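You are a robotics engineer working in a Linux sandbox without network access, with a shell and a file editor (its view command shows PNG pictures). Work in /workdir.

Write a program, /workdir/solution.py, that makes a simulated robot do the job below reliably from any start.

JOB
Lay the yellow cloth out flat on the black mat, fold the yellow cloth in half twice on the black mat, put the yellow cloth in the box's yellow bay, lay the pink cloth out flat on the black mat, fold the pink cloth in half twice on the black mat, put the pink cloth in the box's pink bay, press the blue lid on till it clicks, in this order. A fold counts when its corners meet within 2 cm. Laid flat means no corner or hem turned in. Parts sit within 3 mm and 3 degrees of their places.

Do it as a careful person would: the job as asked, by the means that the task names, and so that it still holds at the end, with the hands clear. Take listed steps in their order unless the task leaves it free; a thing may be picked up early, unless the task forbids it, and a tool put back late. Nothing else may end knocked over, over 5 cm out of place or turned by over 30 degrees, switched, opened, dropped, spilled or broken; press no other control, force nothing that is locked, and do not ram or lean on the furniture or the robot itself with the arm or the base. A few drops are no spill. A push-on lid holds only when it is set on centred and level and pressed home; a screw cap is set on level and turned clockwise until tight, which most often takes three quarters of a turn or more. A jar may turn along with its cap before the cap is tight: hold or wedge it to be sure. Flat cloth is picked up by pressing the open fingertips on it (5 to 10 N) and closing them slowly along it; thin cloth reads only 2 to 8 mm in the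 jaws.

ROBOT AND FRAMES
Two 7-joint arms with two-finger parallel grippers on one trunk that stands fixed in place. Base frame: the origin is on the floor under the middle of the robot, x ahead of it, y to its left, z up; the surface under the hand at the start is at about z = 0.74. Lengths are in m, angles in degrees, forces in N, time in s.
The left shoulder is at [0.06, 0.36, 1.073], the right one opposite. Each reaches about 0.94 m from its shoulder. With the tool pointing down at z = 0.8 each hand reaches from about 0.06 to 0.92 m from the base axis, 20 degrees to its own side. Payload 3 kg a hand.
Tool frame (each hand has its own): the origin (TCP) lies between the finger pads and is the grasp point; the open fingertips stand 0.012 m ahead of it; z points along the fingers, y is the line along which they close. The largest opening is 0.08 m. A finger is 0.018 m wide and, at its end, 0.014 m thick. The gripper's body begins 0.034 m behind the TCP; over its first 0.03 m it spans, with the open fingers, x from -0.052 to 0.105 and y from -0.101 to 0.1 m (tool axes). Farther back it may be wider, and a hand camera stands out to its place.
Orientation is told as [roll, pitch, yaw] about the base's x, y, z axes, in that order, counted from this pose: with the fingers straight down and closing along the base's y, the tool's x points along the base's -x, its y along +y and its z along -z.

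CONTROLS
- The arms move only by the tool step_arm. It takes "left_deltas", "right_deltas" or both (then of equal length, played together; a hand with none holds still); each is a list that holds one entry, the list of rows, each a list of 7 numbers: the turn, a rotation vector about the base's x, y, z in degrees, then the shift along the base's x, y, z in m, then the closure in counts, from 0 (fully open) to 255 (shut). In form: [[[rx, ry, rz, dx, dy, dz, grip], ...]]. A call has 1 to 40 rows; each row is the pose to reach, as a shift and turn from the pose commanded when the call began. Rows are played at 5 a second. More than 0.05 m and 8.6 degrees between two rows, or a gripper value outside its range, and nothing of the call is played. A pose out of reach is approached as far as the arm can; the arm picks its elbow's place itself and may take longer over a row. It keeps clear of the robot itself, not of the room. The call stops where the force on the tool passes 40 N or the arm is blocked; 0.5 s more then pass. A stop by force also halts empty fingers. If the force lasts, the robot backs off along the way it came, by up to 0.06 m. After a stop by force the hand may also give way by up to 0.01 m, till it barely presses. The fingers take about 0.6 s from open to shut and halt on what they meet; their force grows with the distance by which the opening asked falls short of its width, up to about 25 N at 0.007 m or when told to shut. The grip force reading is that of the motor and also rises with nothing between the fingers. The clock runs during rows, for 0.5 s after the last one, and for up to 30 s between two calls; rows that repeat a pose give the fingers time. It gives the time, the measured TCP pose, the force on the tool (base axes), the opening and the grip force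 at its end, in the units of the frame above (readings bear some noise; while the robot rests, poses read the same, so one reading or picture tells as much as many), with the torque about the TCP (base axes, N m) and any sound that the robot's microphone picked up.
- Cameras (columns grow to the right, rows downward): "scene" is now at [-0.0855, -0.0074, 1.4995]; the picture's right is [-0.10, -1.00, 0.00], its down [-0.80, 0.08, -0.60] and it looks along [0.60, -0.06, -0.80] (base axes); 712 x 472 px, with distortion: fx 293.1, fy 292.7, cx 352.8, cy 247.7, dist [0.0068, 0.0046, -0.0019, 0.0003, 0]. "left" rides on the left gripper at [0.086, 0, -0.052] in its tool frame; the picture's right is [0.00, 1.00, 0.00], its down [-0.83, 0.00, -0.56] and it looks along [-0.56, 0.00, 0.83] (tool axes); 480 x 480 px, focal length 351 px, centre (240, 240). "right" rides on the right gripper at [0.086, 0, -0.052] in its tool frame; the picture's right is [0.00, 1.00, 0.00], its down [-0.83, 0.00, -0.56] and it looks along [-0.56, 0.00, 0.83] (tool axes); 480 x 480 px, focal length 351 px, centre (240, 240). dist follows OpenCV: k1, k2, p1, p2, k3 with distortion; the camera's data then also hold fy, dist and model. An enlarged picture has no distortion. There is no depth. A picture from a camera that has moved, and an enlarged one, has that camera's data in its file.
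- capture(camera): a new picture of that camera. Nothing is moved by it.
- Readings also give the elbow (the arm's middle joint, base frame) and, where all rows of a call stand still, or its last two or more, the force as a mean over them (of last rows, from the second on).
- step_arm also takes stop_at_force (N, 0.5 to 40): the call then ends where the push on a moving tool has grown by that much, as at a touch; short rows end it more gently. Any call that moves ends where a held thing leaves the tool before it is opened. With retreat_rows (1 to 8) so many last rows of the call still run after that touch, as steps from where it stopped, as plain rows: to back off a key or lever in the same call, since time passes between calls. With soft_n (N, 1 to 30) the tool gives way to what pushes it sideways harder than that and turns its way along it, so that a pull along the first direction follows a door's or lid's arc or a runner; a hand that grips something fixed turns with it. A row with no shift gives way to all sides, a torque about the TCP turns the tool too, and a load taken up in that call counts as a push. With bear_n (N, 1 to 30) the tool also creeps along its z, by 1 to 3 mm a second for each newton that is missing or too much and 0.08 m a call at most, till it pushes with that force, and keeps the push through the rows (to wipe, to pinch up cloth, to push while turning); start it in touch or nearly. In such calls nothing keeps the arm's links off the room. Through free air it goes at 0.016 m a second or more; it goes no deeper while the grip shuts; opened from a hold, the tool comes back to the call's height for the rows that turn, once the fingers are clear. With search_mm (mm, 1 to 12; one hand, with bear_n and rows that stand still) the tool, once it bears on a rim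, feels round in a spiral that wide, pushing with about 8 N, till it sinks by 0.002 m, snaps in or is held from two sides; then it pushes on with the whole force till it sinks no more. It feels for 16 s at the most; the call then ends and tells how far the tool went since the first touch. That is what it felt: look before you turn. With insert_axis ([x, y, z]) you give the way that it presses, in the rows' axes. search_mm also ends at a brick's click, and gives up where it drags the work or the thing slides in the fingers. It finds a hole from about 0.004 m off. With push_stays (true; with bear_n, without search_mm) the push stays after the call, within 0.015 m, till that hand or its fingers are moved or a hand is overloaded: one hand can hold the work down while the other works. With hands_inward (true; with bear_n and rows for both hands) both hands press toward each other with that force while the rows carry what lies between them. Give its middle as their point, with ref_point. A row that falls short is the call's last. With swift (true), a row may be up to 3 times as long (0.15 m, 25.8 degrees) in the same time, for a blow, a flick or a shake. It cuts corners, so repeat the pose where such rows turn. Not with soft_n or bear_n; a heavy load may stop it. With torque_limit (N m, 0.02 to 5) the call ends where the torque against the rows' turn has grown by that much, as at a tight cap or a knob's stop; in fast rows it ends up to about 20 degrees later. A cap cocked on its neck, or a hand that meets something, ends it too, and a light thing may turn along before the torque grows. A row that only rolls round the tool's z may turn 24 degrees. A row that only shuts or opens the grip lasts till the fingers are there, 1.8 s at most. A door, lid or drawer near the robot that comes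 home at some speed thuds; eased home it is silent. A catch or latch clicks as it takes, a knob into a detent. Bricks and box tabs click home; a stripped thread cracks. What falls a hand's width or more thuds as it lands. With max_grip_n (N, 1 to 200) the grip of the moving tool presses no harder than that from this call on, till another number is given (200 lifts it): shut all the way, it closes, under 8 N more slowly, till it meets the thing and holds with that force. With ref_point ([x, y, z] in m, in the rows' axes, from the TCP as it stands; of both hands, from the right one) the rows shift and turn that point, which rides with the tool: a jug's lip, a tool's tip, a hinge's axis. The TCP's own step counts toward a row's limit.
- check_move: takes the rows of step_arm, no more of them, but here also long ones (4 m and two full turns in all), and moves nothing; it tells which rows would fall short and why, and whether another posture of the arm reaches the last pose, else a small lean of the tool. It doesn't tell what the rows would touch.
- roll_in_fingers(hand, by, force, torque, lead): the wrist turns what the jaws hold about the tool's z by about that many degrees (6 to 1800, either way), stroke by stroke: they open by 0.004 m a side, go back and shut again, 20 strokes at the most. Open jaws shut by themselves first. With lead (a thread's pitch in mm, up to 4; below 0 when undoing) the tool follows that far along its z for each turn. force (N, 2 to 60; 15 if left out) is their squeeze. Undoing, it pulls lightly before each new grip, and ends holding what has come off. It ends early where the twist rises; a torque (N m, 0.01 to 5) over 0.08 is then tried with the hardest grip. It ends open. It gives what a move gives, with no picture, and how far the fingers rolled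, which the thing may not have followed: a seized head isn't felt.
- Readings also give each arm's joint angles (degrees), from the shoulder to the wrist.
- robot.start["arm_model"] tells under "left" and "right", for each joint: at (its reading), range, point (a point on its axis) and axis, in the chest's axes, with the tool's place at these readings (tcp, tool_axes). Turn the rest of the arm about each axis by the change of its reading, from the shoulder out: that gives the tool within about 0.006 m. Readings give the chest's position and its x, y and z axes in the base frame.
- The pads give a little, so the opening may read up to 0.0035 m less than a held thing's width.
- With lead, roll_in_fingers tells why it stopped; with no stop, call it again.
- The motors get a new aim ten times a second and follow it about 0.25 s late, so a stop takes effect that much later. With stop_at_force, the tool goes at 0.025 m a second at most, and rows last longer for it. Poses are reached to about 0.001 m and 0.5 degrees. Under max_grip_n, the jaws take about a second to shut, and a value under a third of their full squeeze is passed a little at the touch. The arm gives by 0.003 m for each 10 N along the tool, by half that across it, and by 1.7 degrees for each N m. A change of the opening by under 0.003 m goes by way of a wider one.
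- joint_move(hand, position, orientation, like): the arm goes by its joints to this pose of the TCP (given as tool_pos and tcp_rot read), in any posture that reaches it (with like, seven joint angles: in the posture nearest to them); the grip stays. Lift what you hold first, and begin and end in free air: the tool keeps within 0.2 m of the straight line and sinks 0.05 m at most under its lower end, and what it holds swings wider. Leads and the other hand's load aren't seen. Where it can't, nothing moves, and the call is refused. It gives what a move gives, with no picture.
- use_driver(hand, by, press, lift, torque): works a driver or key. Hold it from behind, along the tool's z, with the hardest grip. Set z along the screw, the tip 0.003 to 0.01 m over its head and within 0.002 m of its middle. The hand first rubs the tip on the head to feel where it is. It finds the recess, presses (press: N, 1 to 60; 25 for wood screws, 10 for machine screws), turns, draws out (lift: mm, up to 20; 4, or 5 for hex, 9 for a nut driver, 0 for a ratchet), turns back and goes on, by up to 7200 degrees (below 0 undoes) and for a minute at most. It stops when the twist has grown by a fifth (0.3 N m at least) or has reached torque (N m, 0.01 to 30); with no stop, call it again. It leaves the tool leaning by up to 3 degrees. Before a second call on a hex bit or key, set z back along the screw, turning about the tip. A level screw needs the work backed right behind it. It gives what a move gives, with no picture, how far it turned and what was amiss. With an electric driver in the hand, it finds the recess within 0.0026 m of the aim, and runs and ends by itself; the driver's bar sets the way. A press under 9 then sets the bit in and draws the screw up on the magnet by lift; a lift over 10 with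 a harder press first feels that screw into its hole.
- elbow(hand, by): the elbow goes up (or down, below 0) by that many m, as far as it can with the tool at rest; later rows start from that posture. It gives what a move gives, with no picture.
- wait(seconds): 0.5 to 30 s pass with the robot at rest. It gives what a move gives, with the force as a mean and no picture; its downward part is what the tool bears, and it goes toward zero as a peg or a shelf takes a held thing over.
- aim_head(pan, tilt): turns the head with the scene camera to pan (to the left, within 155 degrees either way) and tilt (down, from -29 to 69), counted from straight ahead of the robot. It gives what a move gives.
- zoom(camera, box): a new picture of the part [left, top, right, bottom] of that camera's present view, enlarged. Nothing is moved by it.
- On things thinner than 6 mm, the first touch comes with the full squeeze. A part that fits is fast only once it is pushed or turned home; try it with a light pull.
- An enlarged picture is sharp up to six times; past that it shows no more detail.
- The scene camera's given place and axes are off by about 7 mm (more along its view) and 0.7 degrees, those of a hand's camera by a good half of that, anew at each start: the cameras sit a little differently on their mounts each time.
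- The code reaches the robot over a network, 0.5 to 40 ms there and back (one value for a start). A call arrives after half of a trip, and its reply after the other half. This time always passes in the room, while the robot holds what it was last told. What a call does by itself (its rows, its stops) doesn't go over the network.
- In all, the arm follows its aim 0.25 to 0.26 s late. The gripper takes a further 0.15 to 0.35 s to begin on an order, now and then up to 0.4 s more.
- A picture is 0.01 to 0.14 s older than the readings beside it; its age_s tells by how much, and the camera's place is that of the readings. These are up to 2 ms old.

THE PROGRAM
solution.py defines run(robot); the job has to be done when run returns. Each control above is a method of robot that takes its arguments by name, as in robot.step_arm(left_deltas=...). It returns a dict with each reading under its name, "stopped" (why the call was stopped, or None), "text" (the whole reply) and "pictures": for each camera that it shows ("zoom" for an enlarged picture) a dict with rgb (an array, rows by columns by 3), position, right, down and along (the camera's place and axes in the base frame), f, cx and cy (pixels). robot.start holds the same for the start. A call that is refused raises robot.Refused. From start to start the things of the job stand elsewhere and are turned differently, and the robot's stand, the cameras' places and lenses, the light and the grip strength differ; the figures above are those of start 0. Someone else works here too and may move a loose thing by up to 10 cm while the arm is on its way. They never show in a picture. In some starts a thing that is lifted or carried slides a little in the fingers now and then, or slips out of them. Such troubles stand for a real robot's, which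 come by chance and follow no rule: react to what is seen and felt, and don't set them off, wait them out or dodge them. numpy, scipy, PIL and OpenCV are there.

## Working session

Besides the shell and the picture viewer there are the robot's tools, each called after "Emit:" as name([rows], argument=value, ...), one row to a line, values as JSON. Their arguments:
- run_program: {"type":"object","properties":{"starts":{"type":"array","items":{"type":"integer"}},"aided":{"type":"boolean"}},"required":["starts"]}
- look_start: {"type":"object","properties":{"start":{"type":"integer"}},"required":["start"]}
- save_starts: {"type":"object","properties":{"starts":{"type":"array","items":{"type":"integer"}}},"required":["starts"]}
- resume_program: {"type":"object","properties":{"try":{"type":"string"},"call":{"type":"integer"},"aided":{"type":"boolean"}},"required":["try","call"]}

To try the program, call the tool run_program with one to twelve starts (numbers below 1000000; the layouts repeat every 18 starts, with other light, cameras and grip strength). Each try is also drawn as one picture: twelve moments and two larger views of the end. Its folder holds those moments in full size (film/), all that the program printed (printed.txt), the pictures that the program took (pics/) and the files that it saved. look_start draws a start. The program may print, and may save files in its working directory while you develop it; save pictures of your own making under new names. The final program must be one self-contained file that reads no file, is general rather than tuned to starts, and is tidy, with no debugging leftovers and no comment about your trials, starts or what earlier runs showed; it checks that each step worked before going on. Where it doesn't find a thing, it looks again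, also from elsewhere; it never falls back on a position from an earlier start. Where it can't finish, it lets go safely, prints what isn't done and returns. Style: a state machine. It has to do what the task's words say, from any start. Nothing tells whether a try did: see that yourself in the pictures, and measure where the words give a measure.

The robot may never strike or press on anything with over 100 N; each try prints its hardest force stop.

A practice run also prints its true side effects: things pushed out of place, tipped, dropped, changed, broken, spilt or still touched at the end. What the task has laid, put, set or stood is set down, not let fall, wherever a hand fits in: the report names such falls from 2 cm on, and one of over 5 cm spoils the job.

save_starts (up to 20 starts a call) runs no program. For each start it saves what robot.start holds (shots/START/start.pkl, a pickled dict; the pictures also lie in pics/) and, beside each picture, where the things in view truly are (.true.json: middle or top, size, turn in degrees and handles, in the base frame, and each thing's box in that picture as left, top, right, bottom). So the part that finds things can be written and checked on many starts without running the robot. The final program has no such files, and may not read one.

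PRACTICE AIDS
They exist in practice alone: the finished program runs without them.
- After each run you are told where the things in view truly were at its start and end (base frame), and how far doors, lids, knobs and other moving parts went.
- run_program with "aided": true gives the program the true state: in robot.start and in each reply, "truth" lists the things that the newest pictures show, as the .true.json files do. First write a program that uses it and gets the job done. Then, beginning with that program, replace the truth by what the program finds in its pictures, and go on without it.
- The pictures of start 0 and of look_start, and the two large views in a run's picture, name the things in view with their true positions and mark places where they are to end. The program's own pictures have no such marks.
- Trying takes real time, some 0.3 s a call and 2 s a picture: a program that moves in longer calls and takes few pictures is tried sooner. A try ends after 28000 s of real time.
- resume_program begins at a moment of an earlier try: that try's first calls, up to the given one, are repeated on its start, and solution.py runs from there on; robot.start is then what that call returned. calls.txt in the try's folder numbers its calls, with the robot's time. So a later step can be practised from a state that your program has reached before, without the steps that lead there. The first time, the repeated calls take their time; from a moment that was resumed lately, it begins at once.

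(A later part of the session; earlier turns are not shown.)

View /workdir/dev/m.png

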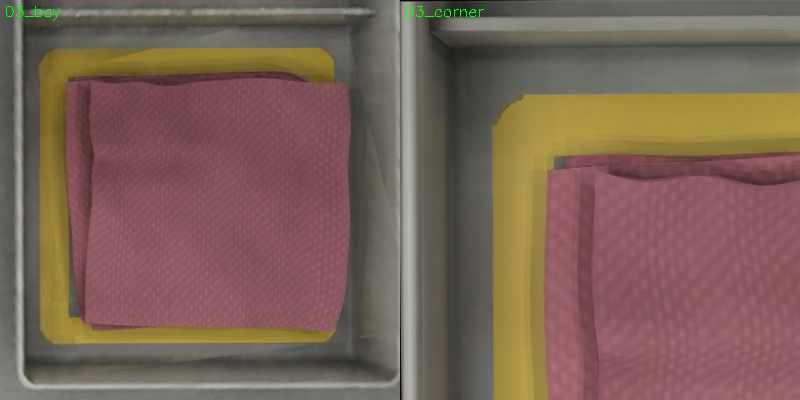

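```bash
cd /workdir/dev; wc -l *.py; cat mk.sh; cat p1_core.py
```

```text
     4 e30.py
    41 e31.py
     5 e32.py
    19 e33.py
     4 e34.py
    16 e35.py
    22 e36.py
     8 e37.py
  1776 lib.py
    13 load.py
    13 mont.py
    61 p0_dev.py
   476 p1_core.py
   308 p2_cloth.py
   101 p3_box.py
   258 p4_plan.py
   472 p5_hands.py
    78 p6_judge.py
   156 p8_run.py
    22 p9_draw.py
    11 t1.py
     5 t2.py
    13 t3.py
    37 xt.py
  3919 total
#!/bin/bash
cd /workdir/dev
cat $(ls p[1-7]_*.py) p0_dev.py p9_draw.py > lib.py
if [ -n "$1" ]; then cat lib.py "$@" > ../solution.py; else cat lib.py p8_run.py > ../solution.py; fi
echo '
_run = run
def run(robot):
    try: _run(robot)
    finally: print("\n" * 3 + " " * 2500 + ".")' >> ../solution.py
python3 -m py_compile ../solution.py
"""Flatten, fold and box two cloths with a two-armed robot, then press the lid on."""
import collections
import copy
import functools
import itertools
import math

import cv2
import numpy as np
from scipy import ndimage, optimize
from scipy.spatial.transform import Rotation

HANDS = ("left", "right")
SIDE = {"left": 1.0, "right": -1.0}
SHOULDER = {"left": np.array([0.06, 0.36, 1.073]), "right": np.array([0.06, -0.36, 1.073])}
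TOOL_DOWN = np.diag([-1.0, 1.0, -1.0])
CAMERA_PLACE = np.array([0.086, 0.0, -0.052])
CAMERA_LEAN = math.atan2(0.56, 0.83)
TIP = 0.012
OPEN = 0.08
TABLE_Z = 0.74
MAT_Z = 0.742
MAT_SIZE = 0.33
CLOTH_SIZE = 0.258
BOX_SIZE = (0.35, 0.176)
RIM_Z = 0.78
FLOOR_Z = 0.744


# ---------------------------------------------------------------- geometry

def unit(v):
    v = np.asarray(v, float)
    return v / max(np.linalg.norm(v), 1e-12)


def dist(a, b):
    return float(np.linalg.norm(np.asarray(a, float) - np.asarray(b, float)))


def perp(v):
    return np.array([-v[1], v[0]])


def cross(a, b):
    return a[..., 0] * b[..., 1] - a[..., 1] * b[..., 0]


def heading(v):
    return math.degrees(math.atan2(v[1], v[0]))


def direction(degrees):
    return np.array([math.cos(math.radians(degrees)), math.sin(math.radians(degrees))])


def wrap(angle, period=360.0, about=0.0):
    """The angle, shifted by whole periods to lie nearest to `about`."""
    return (angle - about + period / 2) % period - period / 2 + about


def pose(xy, z, yaw=0.0, pitch=0.0, roll=0.0):
    """A tool pose as x, y, z, roll, pitch, yaw."""
    return np.array([xy[0], xy[1], z, roll, pitch, yaw], float)


def tool_axes(p):
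    return Rotation.from_euler("xyz", p[3:], degrees=True).as_matrix() @ TOOL_DOWN


def aimed(eye, target, yaw=0.0):
    """The tool pose that puts the hand camera at `eye`, looking at `target`."""
    d = Rotation.from_euler("z", -yaw, degrees=True).apply(unit(np.subtract(target, eye)))
    roll = math.asin(np.clip(d[1] / math.cos(CAMERA_LEAN), -1, 1))
    pitch = math.atan2(math.tan(CAMERA_LEAN), math.cos(roll)) - math.atan2(d[0], -d[2])
    p = pose(eye, eye[2], yaw, math.degrees(pitch), math.degrees(roll))
    p[:3] -= tool_axes(p) @ CAMERA_PLACE
    return p


def stretch_of_arm(hand, p):
    """Distance from the shoulder to the wrist at a tool pose; the arm is straight at 0.719 m."""
    z = tool_axes(p)[:, 2]
    flange = p[:3] - 0.207 * z
    back = SHOULDER[hand] - flange
    return dist(flange + 0.088 * unit(back - z * (back @ z)), SHOULDER[hand])


# ---------------------------------------------------------------- arms

class Mishap(Exception):
    """A step did not go as planned."""


class Arms:
    """Both arms, driven through absolute tool poses."""

    def __init__(self, robot):
        self.robot = robot
        self.reply = robot.start
        self.aim = {h: np.zeros(6) for h in HANDS}
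        self.gap = {}
        self.heard = ""
        for h in HANDS:
            self.aim[h] = self.measured(h)
            self.gap[h] = OPEN if self.width(h) > 0.07 else 0.0

    def measured(self, hand):
        p = np.array([*self.reply[hand + "_tool_pos"], *self.reply[hand + "_tcp_rot"]], float)
        p[5] = wrap(p[5], about=self.aim[hand][5])
        return p

    def force(self, hand):
        return np.array(self.reply[hand + "_contact_force"], float)

    def width(self, hand):
        return self.reply[hand + "_grip_width"]

    def _deltas(self, hand, poses, gaps):
        start = self.aim[hand]
        undo = tool_axes(start).T
        rows = []
        for p, gap in zip(poses, gaps):
            turn = Rotation.from_matrix(tool_axes(p) @ undo).as_rotvec(degrees=True)
            closure = int(round(255 * (1 - np.clip(gap / OPEN, 0, 1))))
            rows.append([*map(float, turn), *map(float, p[:3] - start[:3]), closure])
        return [rows]

    def play(self, rows, gaps=None, **options):
        """Play equally long lists of poses; False if the robot stopped short."""
        count = len(next(iter(rows.values())))
        gaps = {h: (gaps or {}).get(h, [self.gap[h]] * count) for h in rows}
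        first = 0
        while first < count:
            last = first + 1
            while (last < min(count, first + 40)
                   and all(abs(rows[h][last][5] - self.aim[h][5]) < 160 for h in rows)):
                last += 1
            deltas = {h + "_deltas": self._deltas(h, rows[h][first:last], gaps[h][first:last]) for h in rows}
            self.reply = self.robot.step_arm(**deltas, **options)
            stopped = bool(self.reply["stopped"])
            self.heard += str(self.reply.get("heard") or "")
            trace("step", self, options)  # DEV
            for h in rows:
                self.aim[h] = np.array(rows[h][last - 1], float)
                self.gap[h] = gaps[h][last - 1]
                found = self.measured(h)
                astray = dist(found[:3], self.aim[h][:3]) > 0.012 or np.abs(found - self.aim[h])[3:].max() > 4
                if stopped or astray or "bear_n" in options or "out of reach" in self.reply["text"]:
                    stopped |= astray and "out of reach" in self.reply["text"]
                    self.aim[h] = found
            if stopped:
                return False
            first = last
        return True

    def rows_through(self, ways, step, turn):
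        """Rows that lead the hands, in step with each other, through their way points."""
        rows = {h: [] for h in ways}
        at = {h: self.aim[h] for h in ways}
        for goals in zip(*ways.values()):
            goals = dict(zip(ways, goals))
            count = max(max(dist(goals[h][:3], at[h][:3]) / step, dist(goals[h][3:], at[h][3:]) / turn)
                        for h in ways)
            count = max(1, math.ceil(count))
            for h in ways:
                rows[h] += [at[h] + (goals[h] - at[h]) * (i + 1) / count for i in range(count)]
            at = goals
        return rows

    def move(self, ways, step=0.045, turn=8.0, rest=0, **options):
        ways = {h: np.atleast_2d(w) for h, w in ways.items()}
        rows = self.rows_through(ways, step, turn)
        return self.play({h: r + [r[-1]] * rest for h, r in rows.items()}, **options)

    def go(self, ways, **options):
        """A move that has to reach its end."""
        if not self.move(ways, **options):
            raise Mishap(self.reply["stopped"] or "a pose was out of reach")

    def travel(self, ways, rest=0):
        """A quick move through free air."""
        self.go(ways, step=0.085, turn=16.0, rest=rest, swift=True)

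    def shifted(self, hand, dx=0.0, dy=0.0, dz=0.0):
        return self.aim[hand] + [dx, dy, dz, 0, 0, 0]

    def set_gap(self, gaps, **options):
        return self.play({h: [self.aim[h]] for h in gaps}, {h: [g] for h, g in gaps.items()}, **options)


# ---------------------------------------------------------------- cameras

class View:
    """A picture together with its camera, corrected by the mount's calibrated error."""

    def __init__(self, camera, picture, error):
        self.camera = camera
        self.rgb = np.ascontiguousarray(picture["rgb"], np.uint8)
        self.focal = np.array([picture["f"], picture.get("fy", picture["f"])], float)
        self.centre = np.array([picture["cx"], picture["cy"]], float) - 0.5
        self.lens = np.array(picture.get("dist", np.zeros(5)), float)
        self.given_eye = np.array(picture["position"], float)
        self.given_axes = np.column_stack([picture["right"], picture["down"], picture["along"]])
        self.correct(error)

    def correct(self, error):
        self.eye = self.given_eye + self.given_axes @ error[:3]
        self.axes = self.given_axes @ Rotation.from_rotvec(error[3:]).as_matrix()

    def pixels(self, points):
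        local = (np.asarray(points, float) - self.eye) @ self.axes
        depth = np.maximum(local[..., 2], 1e-6)
        x, y = local[..., 0] / depth, local[..., 1] / depth
        if self.lens.any():
            k1, k2, p1, p2, k3 = self.lens
            r2 = np.minimum(x * x + y * y, 4.0)
            k = 1 + r2 * (k1 + r2 * (k2 + r2 * k3))
            x, y = (x * k + 2 * p1 * x * y + p2 * (r2 + 2 * x * x),
                    y * k + p1 * (r2 + 2 * y * y) + 2 * p2 * x * y)
        return np.stack([x, y], -1) * self.focal + self.centre

    def on_plane(self, pixels, z):
        """Where the rays through these pixels meet the level plane at height z."""
        flat = (np.asarray(pixels, float).reshape(-1, 2) - self.centre) / self.focal
        if self.lens.any():
            flat = cv2.undistortPoints(flat[:, None], np.eye(3), self.lens)[:, 0]
        rays = np.column_stack([flat, np.ones(len(flat))]) @ self.axes.T
        return self.eye[:2] + rays[:, :2] * ((z - self.eye[2]) / rays[:, 2:])

    def sample(self, xy, z):
        """The colours seen at an array of points on the level plane at height z."""
        points = np.concatenate([xy, np.broadcast_to(z, xy.shape[:-1])[..., None]], -1)
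        where = self.pixels(points).astype(np.float32)
        return cv2.remap(self.rgb, where[..., 0], where[..., 1], cv2.INTER_LINEAR)

    def from_above(self, grid, z, image=None):
        """The picture (or an image of its size) redrawn on a map of the level plane at height z."""
        image = self.rgb if image is None else image
        if self.lens.any():
            where = self.pixels(with_height(grid.points, z)).astype(np.float32)
            return cv2.remap(image, where[..., 0], where[..., 1], cv2.INTER_LINEAR)
        to_world = np.column_stack([[0, -grid.cell, 0], [-grid.cell, 0, 0], [*grid.origin, z] - self.eye])
        lens = np.array([[self.focal[0], 0, self.centre[0]], [0, self.focal[1], self.centre[1]], [0, 0, 1]])
        return cv2.warpPerspective(image, lens @ self.axes.T @ to_world, (grid.size, grid.size),
                                   flags=cv2.INTER_LINEAR | cv2.WARP_INVERSE_MAP)

    def raised(self, xy, z_from, z_to):
        """Points seen on one level plane, moved along their rays to another."""
        return self.eye[:2] + (xy - self.eye[:2]) * (self.eye[2] - z_to) / (self.eye[2] - z_from)


class Grid:
    """A square map of the table: rows run toward the robot, columns to its right."""

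    def __init__(self, centre, half, cell):
        self.cell = cell
        self.size = int(round(2 * half / cell))
        self.origin = np.asarray(centre[:2], float) + (self.size - 1) * cell / 2

    def points(self):
        return self.xy(np.stack(np.meshgrid(np.arange(self.size), np.arange(self.size)), -1))

    def cells(self, mask):
        return self.xy(np.argwhere(mask)[:, ::-1])

    def xy(self, pixels):
        return self.origin - np.asarray(pixels, float)[..., ::-1] * self.cell

    def pixels(self, xy):
        return ((self.origin - np.asarray(xy, float)) / self.cell)[..., ::-1]

    def read(self, image, xy):
        at = np.clip(np.round(self.pixels(xy)).astype(int), 0, self.size - 1)
        return image[at[..., 1], at[..., 0]]

    def fill(self, polygon):
        image = np.zeros((self.size, self.size), np.uint8)
        cv2.fillPoly(image, [np.round(self.pixels(polygon) * 8).astype(np.int32)], 1, shift=3)
        return image > 0


class Eyes:
    """The three cameras and what is known of their mounting errors."""

    def __init__(self, robot):
        self.robot = robot
        self.error = {camera: np.zeros(6) for camera in ("scene", *HANDS)}

    def capture(self, camera):
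        picture = self.robot.capture(camera=camera)["pictures"][camera]
        return View(camera, picture, self.error[camera])

    def zoom(self, camera, box):
        picture = self.robot.zoom(camera=camera, box=[float(b) for b in box])["pictures"]["zoom"]
        return View(camera, picture, self.error[camera])

    def zoom_on(self, whole, points):
        """An enlarged picture of the part of the view `whole` that holds these points."""
        height, width = whole.rgb.shape[:2]
        pixels = whole.pixels(points)
        low, high = pixels.min(0), pixels.max(0)
        scale = float(np.clip(max((high - low) / [width, height]), 1 / 6, 1.0))
        size = np.array([width, height]) * scale
        corner = np.clip((low + high - size) / 2, 0, [width, height] - size)
        return self.zoom(whole.camera, [*corner, *(corner + size)])

    def sharpen(self, whole, mask, factor=3):
        """A hand camera's view at a finer scale, pieced together from enlargements of the masked part."""
        fine = copy.copy(whole)
        fine.rgb = cv2.resize(whole.rgb, None, fx=factor, fy=factor, interpolation=cv2.INTER_CUBIC)
        fine.focal, fine.centre = whole.focal * factor, (whole.centre + 0.5) * factor - 0.5
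        size = len(mask) // factor
        wanted = cv2.dilate(mask.astype(np.uint8), disc(4)) > 0
        starts = []
        for used in (np.flatnonzero(wanted.any(0)), np.flatnonzero(wanted.any(1))):
            low, span = used[0], used[-1] + 1 - used[0]
            count = math.ceil(span / size)
            row = low + (span - count * size) // 2 + size * np.arange(count)
            starts.append(np.clip(row, 0, len(mask) - size))
        for left, top in itertools.product(*starts):
            if mask[top:top + size, left:left + size].any():
                tile = self.zoom(whole.camera, [left, top, left + size, top + size])
                target = fine.rgb[top * factor:(top + size) * factor, left * factor:(left + size) * factor]
                piece = cv2.resize(tile.rgb, target.shape[1::-1]).astype(np.float32)
                target[:] = np.clip(piece * (target.mean((0, 1)) / piece.mean((0, 1))), 0, 255)
        return fine


class Rectangle:
    """A level rectangle: its middle, the heading of its first axis and its two side lengths."""

    def __init__(self, centre, yaw, size):
        self.centre = np.array(centre, float)
        self.yaw = float(yaw)
        self.size = np.array(size, float)

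    @property
    def axes(self):
        return np.array([direction(self.yaw), direction(self.yaw + 90)])

    def at(self, local):
        return self.centre + np.asarray(local, float) @ self.axes

    def local(self, xy):
        return (np.asarray(xy, float) - self.centre) @ self.axes.T

    def corners(self, grow=0.0):
        return self.at(np.array([[1, 1], [-1, 1], [-1, -1], [1, -1]]) * (self.size / 2 + grow))

    def outside(self, xy):
        """How far points lie outside (below 0: inside) the rectangle."""
        return (np.abs(self.local(xy)) - self.size / 2).max(-1)

    @staticmethod
    def around(points, yaw_near=0.0):
        """The smallest rectangle round the points, its first axis within 45 degrees of yaw_near."""
        angle = cv2.minAreaRect((np.asarray(points) * 1000).astype(np.float32))[2]
        box = Rectangle((0, 0), wrap(angle, 90, yaw_near), (0, 0))
        local = box.local(points)
        low, high = local.min(0), local.max(0)
        return Rectangle(box.at((low + high) / 2), box.yaw, high - low)


def with_height(xy, z):
    xy = np.asarray(xy, float)
    return np.concatenate([xy, np.full(xy.shape[:-1] + (1,), z)], -1)


def disc(radius):
    return cv2.getStructuringElement(cv2.MORPH_ELLIPSE, (2 * radius + 1, 2 * radius + 1))


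def opened(mask, radius):
    return cv2.morphologyEx(mask.astype(np.uint8), cv2.MORPH_OPEN, disc(radius)) > 0


def closed(mask, radius):
    return cv2.morphologyEx(mask.astype(np.uint8), cv2.MORPH_CLOSE, disc(radius)) > 0


def blobs(mask, least=1):
    """The connected parts of a mask with at least so many pixels, the largest first."""
    count, labels, stats, _ = cv2.connectedComponentsWithStats(mask.astype(np.uint8))
    order = sorted(range(1, count), key=lambda i: -stats[i, cv2.CC_STAT_AREA])
    return [labels == i for i in order if stats[i, cv2.CC_STAT_AREA] >= least]


def colour_mask(rgb, colour, fullness=1.0):
    hsv = cv2.cvtColor(cv2.GaussianBlur(rgb, (3, 3), 0), cv2.COLOR_RGB2HSV).astype(int)
    hue, saturation, value = hsv[..., 0] * 2, hsv[..., 1], hsv[..., 2]
    if colour == "yellow":
        return (hue > 32) & (hue < 72) & (saturation > 115 * fullness) & (value > 35)
    return ((hue > 310) | (hue < 12)) & (saturation > 62 * fullness) & (value > 45)


# ---------------------------------------------------------------- the mat and the calibration

def spot_mat(view):
    """The dark square on the table, or None."""
    grid = Grid((0.6, 0.0), 0.55, 0.003)
    rgb = view.from_above(grid, MAT_Z)
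    value = rgb.max(2).astype(float)
    side = int(MAT_SIZE / grid.cell)
    inner = ndimage.uniform_filter(value, int(side * 0.85))
    rough = np.sqrt(np.maximum(ndimage.uniform_filter(value ** 2, int(side * 0.85)) - inner ** 2, 0))
    ring = (ndimage.uniform_filter(value, side + 16) * (side + 16) ** 2
            - ndimage.uniform_filter(value, side) * side ** 2) / ((side + 16) ** 2 - side ** 2)
    score = (ring - inner - rough) / (ring + 20)
    row, column = np.unravel_index(np.argmax(score), score.shape)
    dark = opened(closed(value < (inner[row, column] + ring[row, column]) / 2, 1), 4)
    for blob in blobs(dark, side * side // 2):
        if blob[row, column]:
            mat = Rectangle.around(grid.points[blob])
            if np.abs(mat.size - MAT_SIZE).max() < 0.03:
                return Rectangle(mat.centre, mat.yaw, (MAT_SIZE, MAT_SIZE))
    return None


def border_line_pixels(view, line, reach):
    """Pixels on the light line printed along the mat's edge, with the side that each belongs to."""
    found, sides = [], []
    offsets = np.arange(-reach, reach, 0.00025)
    along = np.linspace(-0.9, 0.9, 25) * line.size[0] / 2
    dark = np.percentile(view.sample(Grid(line.centre, 0.14, 0.01).points, MAT_Z).min(2), 25)
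    for side in range(4):
        out = direction(line.yaw + 90 * side)
        points = (line.centre + out * (line.size[0] / 2 + offsets)[None, :, None]
                  + perp(out) * along[:, None, None])
        profiles = np.mean([view.sample(points + perp(out) * s, MAT_Z).astype(float).min(2)
                            for s in (-0.002, 0.0, 0.002)], 0)
        profiles = ndimage.gaussian_filter1d(profiles, 2.0, axis=1)
        flanks = np.maximum(profiles[:, :-32], profiles[:, 32:])
        ridge = (profiles[:, 16:-16] - flanks) * (flanks < 1.3 * dark + 10)
        for profile, strength, row in zip(profiles, ridge, points):
            k = int(np.argmax(strength)) + 16
            ground = max(profile[k - 16], profile[k + 16])
            if strength.max() > 0.25 * ground + 6:
                weight = np.maximum(profile[k - 12:k + 13] - (profile[k] + ground) / 2, 0)
                found.append(weight @ row[k - 12:k + 13] / weight.sum())
                sides.append(side)
    return view.pixels(with_height(np.reshape(found, (-1, 2)), MAT_Z)), np.array(sides, int)


def calibrate(eyes, views, mat):
    """Fit the cameras' mounting errors and the mat's place to its printed line in several views."""
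    cameras = list(eyes.error)
    spread = np.concatenate([[0.007] * 3 + [0.012] * 3 if c == "scene" else [0.004] * 3 + [0.007] * 3
                             for c in cameras])

    def unpack(x):
        for view in views:
            k = 4 + 6 * cameras.index(view.camera)
            view.correct(x[k:k + 6])
        return Rectangle(x[:2], math.degrees(x[2]), (x[3], x[3]))

    def misfit(x, seen):
        line = unpack(x)
        outward = np.array([direction(line.yaw + 90 * side) for side in range(4)])
        parts = [(((view.on_plane(pixels, MAT_Z) - line.centre) * outward[sides]).sum(1) - x[3] / 2) / 0.001
                 for view, (pixels, sides) in zip(views, seen) if len(sides)]
        return np.concatenate(parts + [x[4:] / spread])

    x = np.concatenate([mat.centre, [math.radians(mat.yaw), MAT_SIZE - 0.02], *eyes.error.values()])
    for reach in (0.055, 0.010):
        line = unpack(x)
        seen = [border_line_pixels(view, line, reach) for view in views]
        if sum(len(sides) for _, sides in seen) < 40 * len(views):
            return None
        x = optimize.least_squares(misfit, x, args=(seen,), loss="soft_l1", x_scale=0.001).x
    trace("calib", x, misfit(x, seen), [len(s) for _, s in seen])  # DEV
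    line = unpack(x)
    for i, camera in enumerate(cameras):
        eyes.error[camera] = x[4 + 6 * i:10 + 6 * i]
    return Rectangle(line.centre, line.yaw, (MAT_SIZE, MAT_SIZE))
```

```bash
cd /workdir/dev; cat p2_cloth.py
```

```text
# ---------------------------------------------------------------- seeing a cloth

WEAVE_PERIOD = 0.0033
PINCH_GAP = 0.044
STRADDLE_GAP = 0.056


def cloth_mask(view, colour, cell):
    """The cloth in a picture whose pixels are `cell` wide; thin marks of its colour are left out."""
    mask = colour_mask(view.rgb, colour)
    cores = blobs(opened(mask, max(2, round(0.011 / cell))))
    if not cores:
        return None
    chroma = np.ptp(cv2.GaussianBlur(view.rgb, (3, 3), 0), axis=2)
    reach = max(2, round(0.002 / cell))
    rim = cv2.erode(mask.astype(np.uint8), disc(reach)) == 0
    mask &= ~(rim & (chroma < 0.45 * cv2.dilate(chroma, disc(reach))))
    return max(blobs(opened(mask, 1), cores[0].sum() // 2) or cores, key=lambda blob: (blob & cores[0]).sum())


def spot_cloth(view, colour):
    """Roughly where a cloth lies, or None."""
    grid = Grid((0.55, 0.05), 0.6, 0.003)
    found = blobs(opened(colour_mask(view.from_above(grid, TABLE_Z + 0.012), colour), 4), 400)
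    return grid.cells(found[0]).mean(0) if found else None


def outline(mask, grid, spacing=0.001):
    """The mask's outer edge as evenly spaced points, anticlockwise seen from above."""
    edge = max(cv2.findContours(mask.astype(np.uint8), cv2.RETR_EXTERNAL, cv2.CHAIN_APPROX_NONE)[0], key=len)
    points = ndimage.gaussian_filter1d(grid.xy(edge[:, 0]), 1.0, axis=0, mode="wrap")
    if cross(points, np.roll(points, -1, 0)).sum() < 0:
        points = points[::-1]
    points = np.vstack([points, points[:1]])
    length = np.concatenate([[0], np.cumsum(np.linalg.norm(np.diff(points, axis=0), axis=1))])
    at = np.arange(0, length[-1], spacing)
    return np.column_stack([np.interp(at, length, points[:, k]) for k in range(2)])


def inner_angles(points, arm):
    """The angle inside an anticlockwise outline at each point, between chords `arm` points long."""
    ahead, behind = np.roll(points, -arm, 0) - points, np.roll(points, arm, 0) - points
    return np.degrees(np.arctan2(cross(ahead, behind), (ahead * behind).sum(1))) % 360


def fit_line(points):
    """Middle, direction (from first to last point) and scatter of the best line through the points."""
    middle = points.mean(0)
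    _, spread, axes = np.linalg.svd(points - middle, full_matrices=False)
    return middle, axes[0] * np.sign(axes[0] @ (points[-1] - points[0])), spread[1] / math.sqrt(len(points))


def weave_field(grey, core, cell):
    """The threads' direction at every second pixel of a map, as a complex number of four times its heading."""
    mean = cv2.GaussianBlur(grey * core, (0, 0), 3) / (cv2.GaussianBlur(core, (0, 0), 3) + 1e-6)
    fine = np.clip(grey - mean, -0.06, 0.06) * core
    x = np.arange(-16, 17) * cell
    bell = np.exp(-0.5 * (x / 0.003) ** 2)
    total, moment = 1e-12, 0.0
    for angle in np.radians(np.arange(0, 180, 15)):
        down, right = (bell * np.exp(2j * np.pi * x * c / WEAVE_PERIOD) for c in (np.cos(angle), np.sin(angle)))
        rr, ii, ri, ir = (cv2.sepFilter2D(fine, -1, a, b)[::2, ::2] for a, b in (
            (right.real, down.real), (right.imag, down.imag), (right.real, down.imag), (right.imag, down.real)))
        power = cv2.GaussianBlur((rr - ii) ** 2 + (ri + ir) ** 2, (0, 0), 3) ** 2
        total, moment = total + power, moment - power * np.exp(4j * angle)
    return moment / total


class Rim:
    """The cloth's outline in one view. Hems run with the weave and stay bright; folds are shaded."""

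    HEIGHT = 0.005

    def __init__(self, view, mask, grid):
        z = MAT_Z + self.HEIGHT
        self.view = view
        self.inside = view.from_above(grid, z, mask) > 127
        self.grey = np.log(view.from_above(grid, z).astype(np.float32).sum(2) + 10)
        self.depth = cv2.distanceTransform(self.inside.astype(np.uint8), cv2.DIST_L2, 3) * grid.cell
        self.field = weave_field(self.grey, (self.depth > 0.0013).astype(np.float32), grid.cell)
        self.points = outline(self.inside, grid)
        self.sharpness = inner_angles(self.points, 5)
        tangent = np.roll(self.points, -6, 0) - np.roll(self.points, 6, 0)
        self.course = np.arctan2(tangent[:, 1], tangent[:, 0])
        inward = np.column_stack([-np.sin(self.course), np.cos(self.course)])
        at = np.clip(grid.pixels(self.points + 0.005 * inward), 0, grid.size - 1).astype(int) // 2
        self.weave = self.field[at[:, 1], at[:, 0]]
        deep, shallow = (np.mean([grid.read(self.grey, self.points + d * inward) for d in depths], 0)
                         for depths in ((0.006, 0.007, 0.008, 0.009), (0.0013, 0.0018, 0.0023)))
        self.shade = np.clip((ndimage.gaussian_filter1d(deep - shallow, 3, mode="wrap") - 0.02) / 0.08, 0, 1)

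    def index_of(self, tip):
        seen = self.view.raised(tip.xy, MAT_Z + tip.height, MAT_Z + self.HEIGHT)
        return int(np.argmin(np.linalg.norm(self.points - seen, axis=1) * 12000 + self.sharpness))

    def agreement(self, part, course):
        """1 where the weave runs along the course, -1 where it runs on the bias."""
        return float((self.weave[part] * np.exp(-4j * course)).real.mean())

    def corner_signs(self, tip):
        """Angle and bluntness of a tip, and the lesser agreement and greater shade of its two edges."""
        k = self.index_of(tip)
        arms = [(k + sense * np.arange(26)) % len(self.points) for sense in (1, -1)]
        ahead, behind = (heading(fit_line(self.points[arm[2:]])[1]) for arm in arms)
        (first, u, _), (second, v, _) = (fit_line(self.points[arm[3:13]]) for arm in arms)
        bluntness = 0.005
        if abs(cross(u, v)) > 0.2:
            meeting = first + u * cross(second - first, v) / cross(u, v)
            bluntness = min(np.linalg.norm(self.points - meeting, axis=1).min(), bluntness)
        agreement = min(self.agreement(arm[6:], math.radians(c)) for arm, c in zip(arms, (ahead, behind)))
        return (behind - ahead) % 360, bluntness, agreement, max(self.shade[arm[9:]].mean() for arm in arms)

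    def edge_signs(self, a, b):
        """Length, agreement with the weave, shade and bulge of the outline from tip a anticlockwise to tip b."""
        first, last = self.index_of(a), self.index_of(b)
        part = (first + np.arange(max((last - first) % len(self.points), 40))) % len(self.points)
        chord = unit(b.xy - a.xy)
        bulge = np.abs(cross(chord, self.points[part] - self.points[first])).max()
        length = np.linalg.norm(np.diff(self.points[np.append(part[::20], last)], axis=0), axis=1).sum()
        part = part[15:-15]
        return (length, self.agreement(part, math.radians(heading(chord))), self.agreement(part, self.course[part]),
                self.shade[part].mean(), bulge)


class Tip:
    """A point where the cloth's outline juts out: a real corner, or merely the end of a fold."""

    def __init__(self, xy, height):
        self.xy, self.height = xy, height
        self.out = None
        self.belief = 0.0


class Grip:
    """A place to pinch: the fingertips either press on the cloth or stand on both sides of it."""

    def __init__(self, xy, yaw=0.0, cost=0.0, pressed=True):
        self.xy, self.yaw, self.cost, self.pressed = xy, yaw, cost, pressed
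        self.gap = PINCH_GAP if pressed else STRADDLE_GAP


class Sight:
    """A cloth as two views from different places show it."""

    def __init__(self, views, colour):
        self.views, self.colour = views, colour
        self.masks, seen = [], []
        for view in views:
            mask = cloth_mask(view, colour, (view.eye[2] - MAT_Z) / view.focal[0])
            self.masks.append(mask.astype(np.uint8) * 255)
            seen.append(view.on_plane(np.argwhere(mask)[::50, ::-1], MAT_Z))
        low, high = np.vstack(seen).min(0), np.vstack(seen).max(0)
        self.grid = Grid((low + high) / 2, min(max(high - low) / 2, 0.35) + 0.02, 0.0005)
        self.cover = np.any([self.slice(self.grid, h) for h in (0.001, 0.004, 0.008, 0.012, 0.017, 0.023)], 0)
        self.footprint = self.slice(self.grid, 0.002)
        self.area = self.footprint.sum() * self.grid.cell ** 2
        self.cells = self.grid.cells(self.cover)[::7]
        self.centre = self.cells.mean(0)

    def slice(self, grid, height):
        """Where both views allow cloth at this height over the mat."""
        first, second = (v.from_above(grid, MAT_Z + height, m) > 127 for v, m in zip(self.views, self.masks))
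        return first & second

    def clutter(self):
        """Points on the other coloured things that lie near the cloth."""
        grid = Grid(self.centre, 0.26, 0.004)
        foreign = True
        for view, mask in zip(self.views, self.masks):
            rgb = view.from_above(grid, MAT_Z + 0.005)
            coloured = np.ptp(rgb, axis=2) > np.maximum(0.28 * rgb.max(2), 30)
            foreign = foreign & coloured & (view.from_above(grid, MAT_Z + 0.005, mask) == 0)
        return grid.cells(opened(foreign, 3))

    def locate(self, view, xy):
        """The tip that one view shows at xy, at the height where it best fits the other view."""
        heights = np.arange(0.0, 0.05, 0.0007)
        places = [view.raised(xy, MAT_Z + Rim.HEIGHT, MAT_Z + height) for height in heights]
        misfits = []
        for place, height in zip(places, heights):
            grid = Grid(place, 0.007, 0.0005)
            first, second = (v.from_above(grid, MAT_Z + height, m) for v, m in zip(self.views, self.masks))
            misfits.append(cv2.absdiff(first, second).mean() / 255 + 0.5 * height)
        best = int(np.argmin(misfits))
        return Tip(places[best], heights[best])

    def rims(self):
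        return [Rim(view, mask, self.grid) for view, mask in zip(self.views, self.masks)]

    def tips(self):
        found = []
        for rim in self.rims:
            fine = (rim.sharpness + inner_angles(rim.points, 14)) / 2
            for angles, apart in ((fine, 0.015), (inner_angles(rim.points, 30), 0.03)):
                peaks = (angles == ndimage.minimum_filter1d(angles, 21, mode="wrap")) & (angles < 150)
                found += [(apart, angles[k], rim.view, rim.points[k]) for k in np.flatnonzero(peaks)]
        tips = []
        for apart, _, view, xy in sorted(found, key=lambda f: f[:2]):
            tip = self.locate(view, xy)
            near = self.cells[np.linalg.norm(self.cells - tip.xy, axis=1) < 0.03]
            if len(near) and all(dist(tip.xy, other.xy) > apart for other in tips):
                tip.out = unit(tip.xy - near.mean(0))
                tip.belief = corner_belief(*np.mean([rim.corner_signs(tip) for rim in self.rims], 0))
                tips.append(tip)
        return tips

    def grip_at(self, tip, yaw):
        """The best place near a tip for a hand with this yaw, or None."""
        along, across = np.meshgrid(*[np.arange(-100, 101) * 0.001] * 2)
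        points = tip.xy + along[..., None] * direction(yaw) + across[..., None] * direction(yaw + 90)
        cloth = self.grid.read(self.cover, points).astype(np.float32)
        reach = np.hypot(along, across)

        def under_fingers(gap, grow):
            share = cv2.blur(cloth, (19 + 2 * grow, 15 + 2 * grow))
            return [np.roll(share, sense * round(gap * 500 + 7), 0) for sense in (1, -1)]

        support = np.minimum(*under_fingers(PINCH_GAP, 0))
        pressing = np.where(support > 0.55, reach / 0.03 + 0.4 - 1.2 * np.minimum(support, 0.75), 9.0)
        between = cv2.blur(cloth, (19, round(STRADDLE_GAP * 1000))) * STRADDLE_GAP
        free = (np.maximum(*under_fingers(STRADDLE_GAP, 2)) < 0.01) & (between > 0.009)
        offset = np.linalg.norm(points - tip.xy + 0.02 * tip.out, axis=2)
        straddling = np.where(free, 0.6 + offset / 0.012 + abs(cross(direction(yaw), tip.out)), 9.0)
        costs = np.minimum(pressing, straddling)
        best = np.unravel_index(np.argmin(costs), costs.shape)
        if costs[best] > 1.6:
            return None
        return Grip(points[best], yaw, float(costs[best]), bool(pressing[best] <= straddling[best]))

    def rectangle(self):
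        return Rectangle.around(self.edge)

    def edge(self):
        return outline(self.footprint, self.grid)

    def corners_by(self, yaw):
        """The tips at the outline's corners, anticlockwise from the far left of one who faces `yaw`."""
        return [min(self.tips, key=lambda tip: dist(tip.xy, c)) for c in Rectangle.around(self.edge, yaw).corners()]

    def edge_toward(self, place, course):
        """Where a line from a place on the cloth meets its outline."""
        offsets = self.edge - place
        return self.edge[np.argmin(np.abs(cross(course, offsets)) + (offsets @ course < 0))]

    def side_middles(self, yaw):
        """The middles of the outline's left and right side, for one who faces `yaw`."""
        corners = [tip.xy for tip in self.corners_by(yaw)]
        sides = [((a + b) / 2, -perp(unit(b - a))) for a, b in (corners[:2], corners[2:])]
        return [self.edge_toward(middle - 0.04 * out, out) for middle, out in sides]

    def edges(self):
        """Pairs of tips, anticlockwise, each with how much it looks like a whole hem."""
        for a, b in itertools.permutations(self.tips, 2):
            if 0.11 < dist(a.xy, b.xy) < 0.3:
                signs = np.mean([rim.edge_signs(a, b) for rim in self.rims], 0)
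                yield hem_belief(*signs) * (0.6 + 0.4 * a.belief) * (0.6 + 0.4 * b.belief), a, b


def bared_hem(view, colour, hem, inward):
    """The middle of a strip's open side near `hem`, and how far the lower layer shows there beyond the upper."""
    depths, places = np.arange(-0.012, 0.03, 0.0002), np.arange(-0.04, 0.04, 0.0005)
    rgb = view.sample(hem + places[:, None, None] * perp(inward) + depths[None, :, None] * inward, MAT_Z + 0.002)
    cloth = colour_mask(rgb, colour)
    edge = ndimage.median_filter(np.argmax(ndimage.uniform_filter1d(cloth * 1.0, 5, axis=1) > 0.5, axis=1), 9)
    grey = ndimage.gaussian_filter(np.log(rgb.sum(2) + 10.0), (1.5, 0.8))
    dip = np.roll(grey, -4, 1) - grey - 0.4 * np.maximum(grey - np.roll(grey, 3, 1), 0)
    beyond = np.arange(len(depths)) - edge[:, None]
    gain = np.where((beyond > 6) & (beyond < 125), np.clip(dip, -0.1, 0.2), np.where(beyond >= 0, 0.09, -1.0))
    totals = [gain[0]]
    for row in gain[1:]:
        totals.append(row + np.maximum(totals[-1], ndimage.maximum_filter1d(totals[-1], 3) - 0.03))
    line = [int(np.argmax(totals[-1]))]
    for total in totals[-2::-1]:
        k = line[-1]
        line.append(max((k, max(k - 1, 0), min(k + 1, len(total) - 1)), key=lambda j: total[j] - 0.03 * (j != k)))
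    line = np.array(line[::-1])
    trace("hem", rgb, edge, line, gain[np.arange(len(line)), line].mean())  # DEV
    under_fingers = np.abs(np.abs(places) - 0.018) < 0.008
    return hem + inward * depths[edge][under_fingers].mean(), (line - edge)[under_fingers].mean() * 0.0002


def corner_belief(angle, bluntness, agreement, shade):
    score = 0.5 - max(abs(angle - 90) - 8, 0) / 12 - (bluntness - 0.001) / 0.0007 + 2.5 * agreement - 2.0 * shade
    return 1 / (1 + math.exp(-score))


def hem_belief(length, along_chord, along_rim, shade, bulge):
    return float(np.interp(length, [0.10, 0.15, 0.23, 0.275, 0.32], [0.2, 0.55, 1.0, 1.0, 0.0])
                 * np.interp(0.6 * along_chord + 0.4 * along_rim, [-0.5, 0.0, 0.8], [0.0, 0.3, 1.0])
                 * (1 - 0.5 * shade) * np.interp(bulge, [0.02, 0.07], [1.0, 0.0]))


def hem_left_lying(view, colour):
    """Whether a close view of the shut fingertips shows a hem that runs straight past them, not in between them."""
    rgb = cv2.GaussianBlur(view.rgb, (5, 5), 0)
    chroma = np.ptp(rgb, axis=2) * colour_mask(rgb, colour)
    cloth = chroma > 0.5 * np.median(chroma[chroma > 0] if chroma.any() else 0)
    edge = np.where(cloth.any(0), cloth.argmax(0), np.nan) / len(cloth)
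    reach = len(edge) // 8
    dips = edge[reach:-reach] - np.maximum(edge[:-2 * reach], edge[2 * reach:])
    trace("cusp", dips[2 * reach:-2 * reach].max())  # DEV
    return bool(dips[2 * reach:-2 * reach].max() < 0.012)
```

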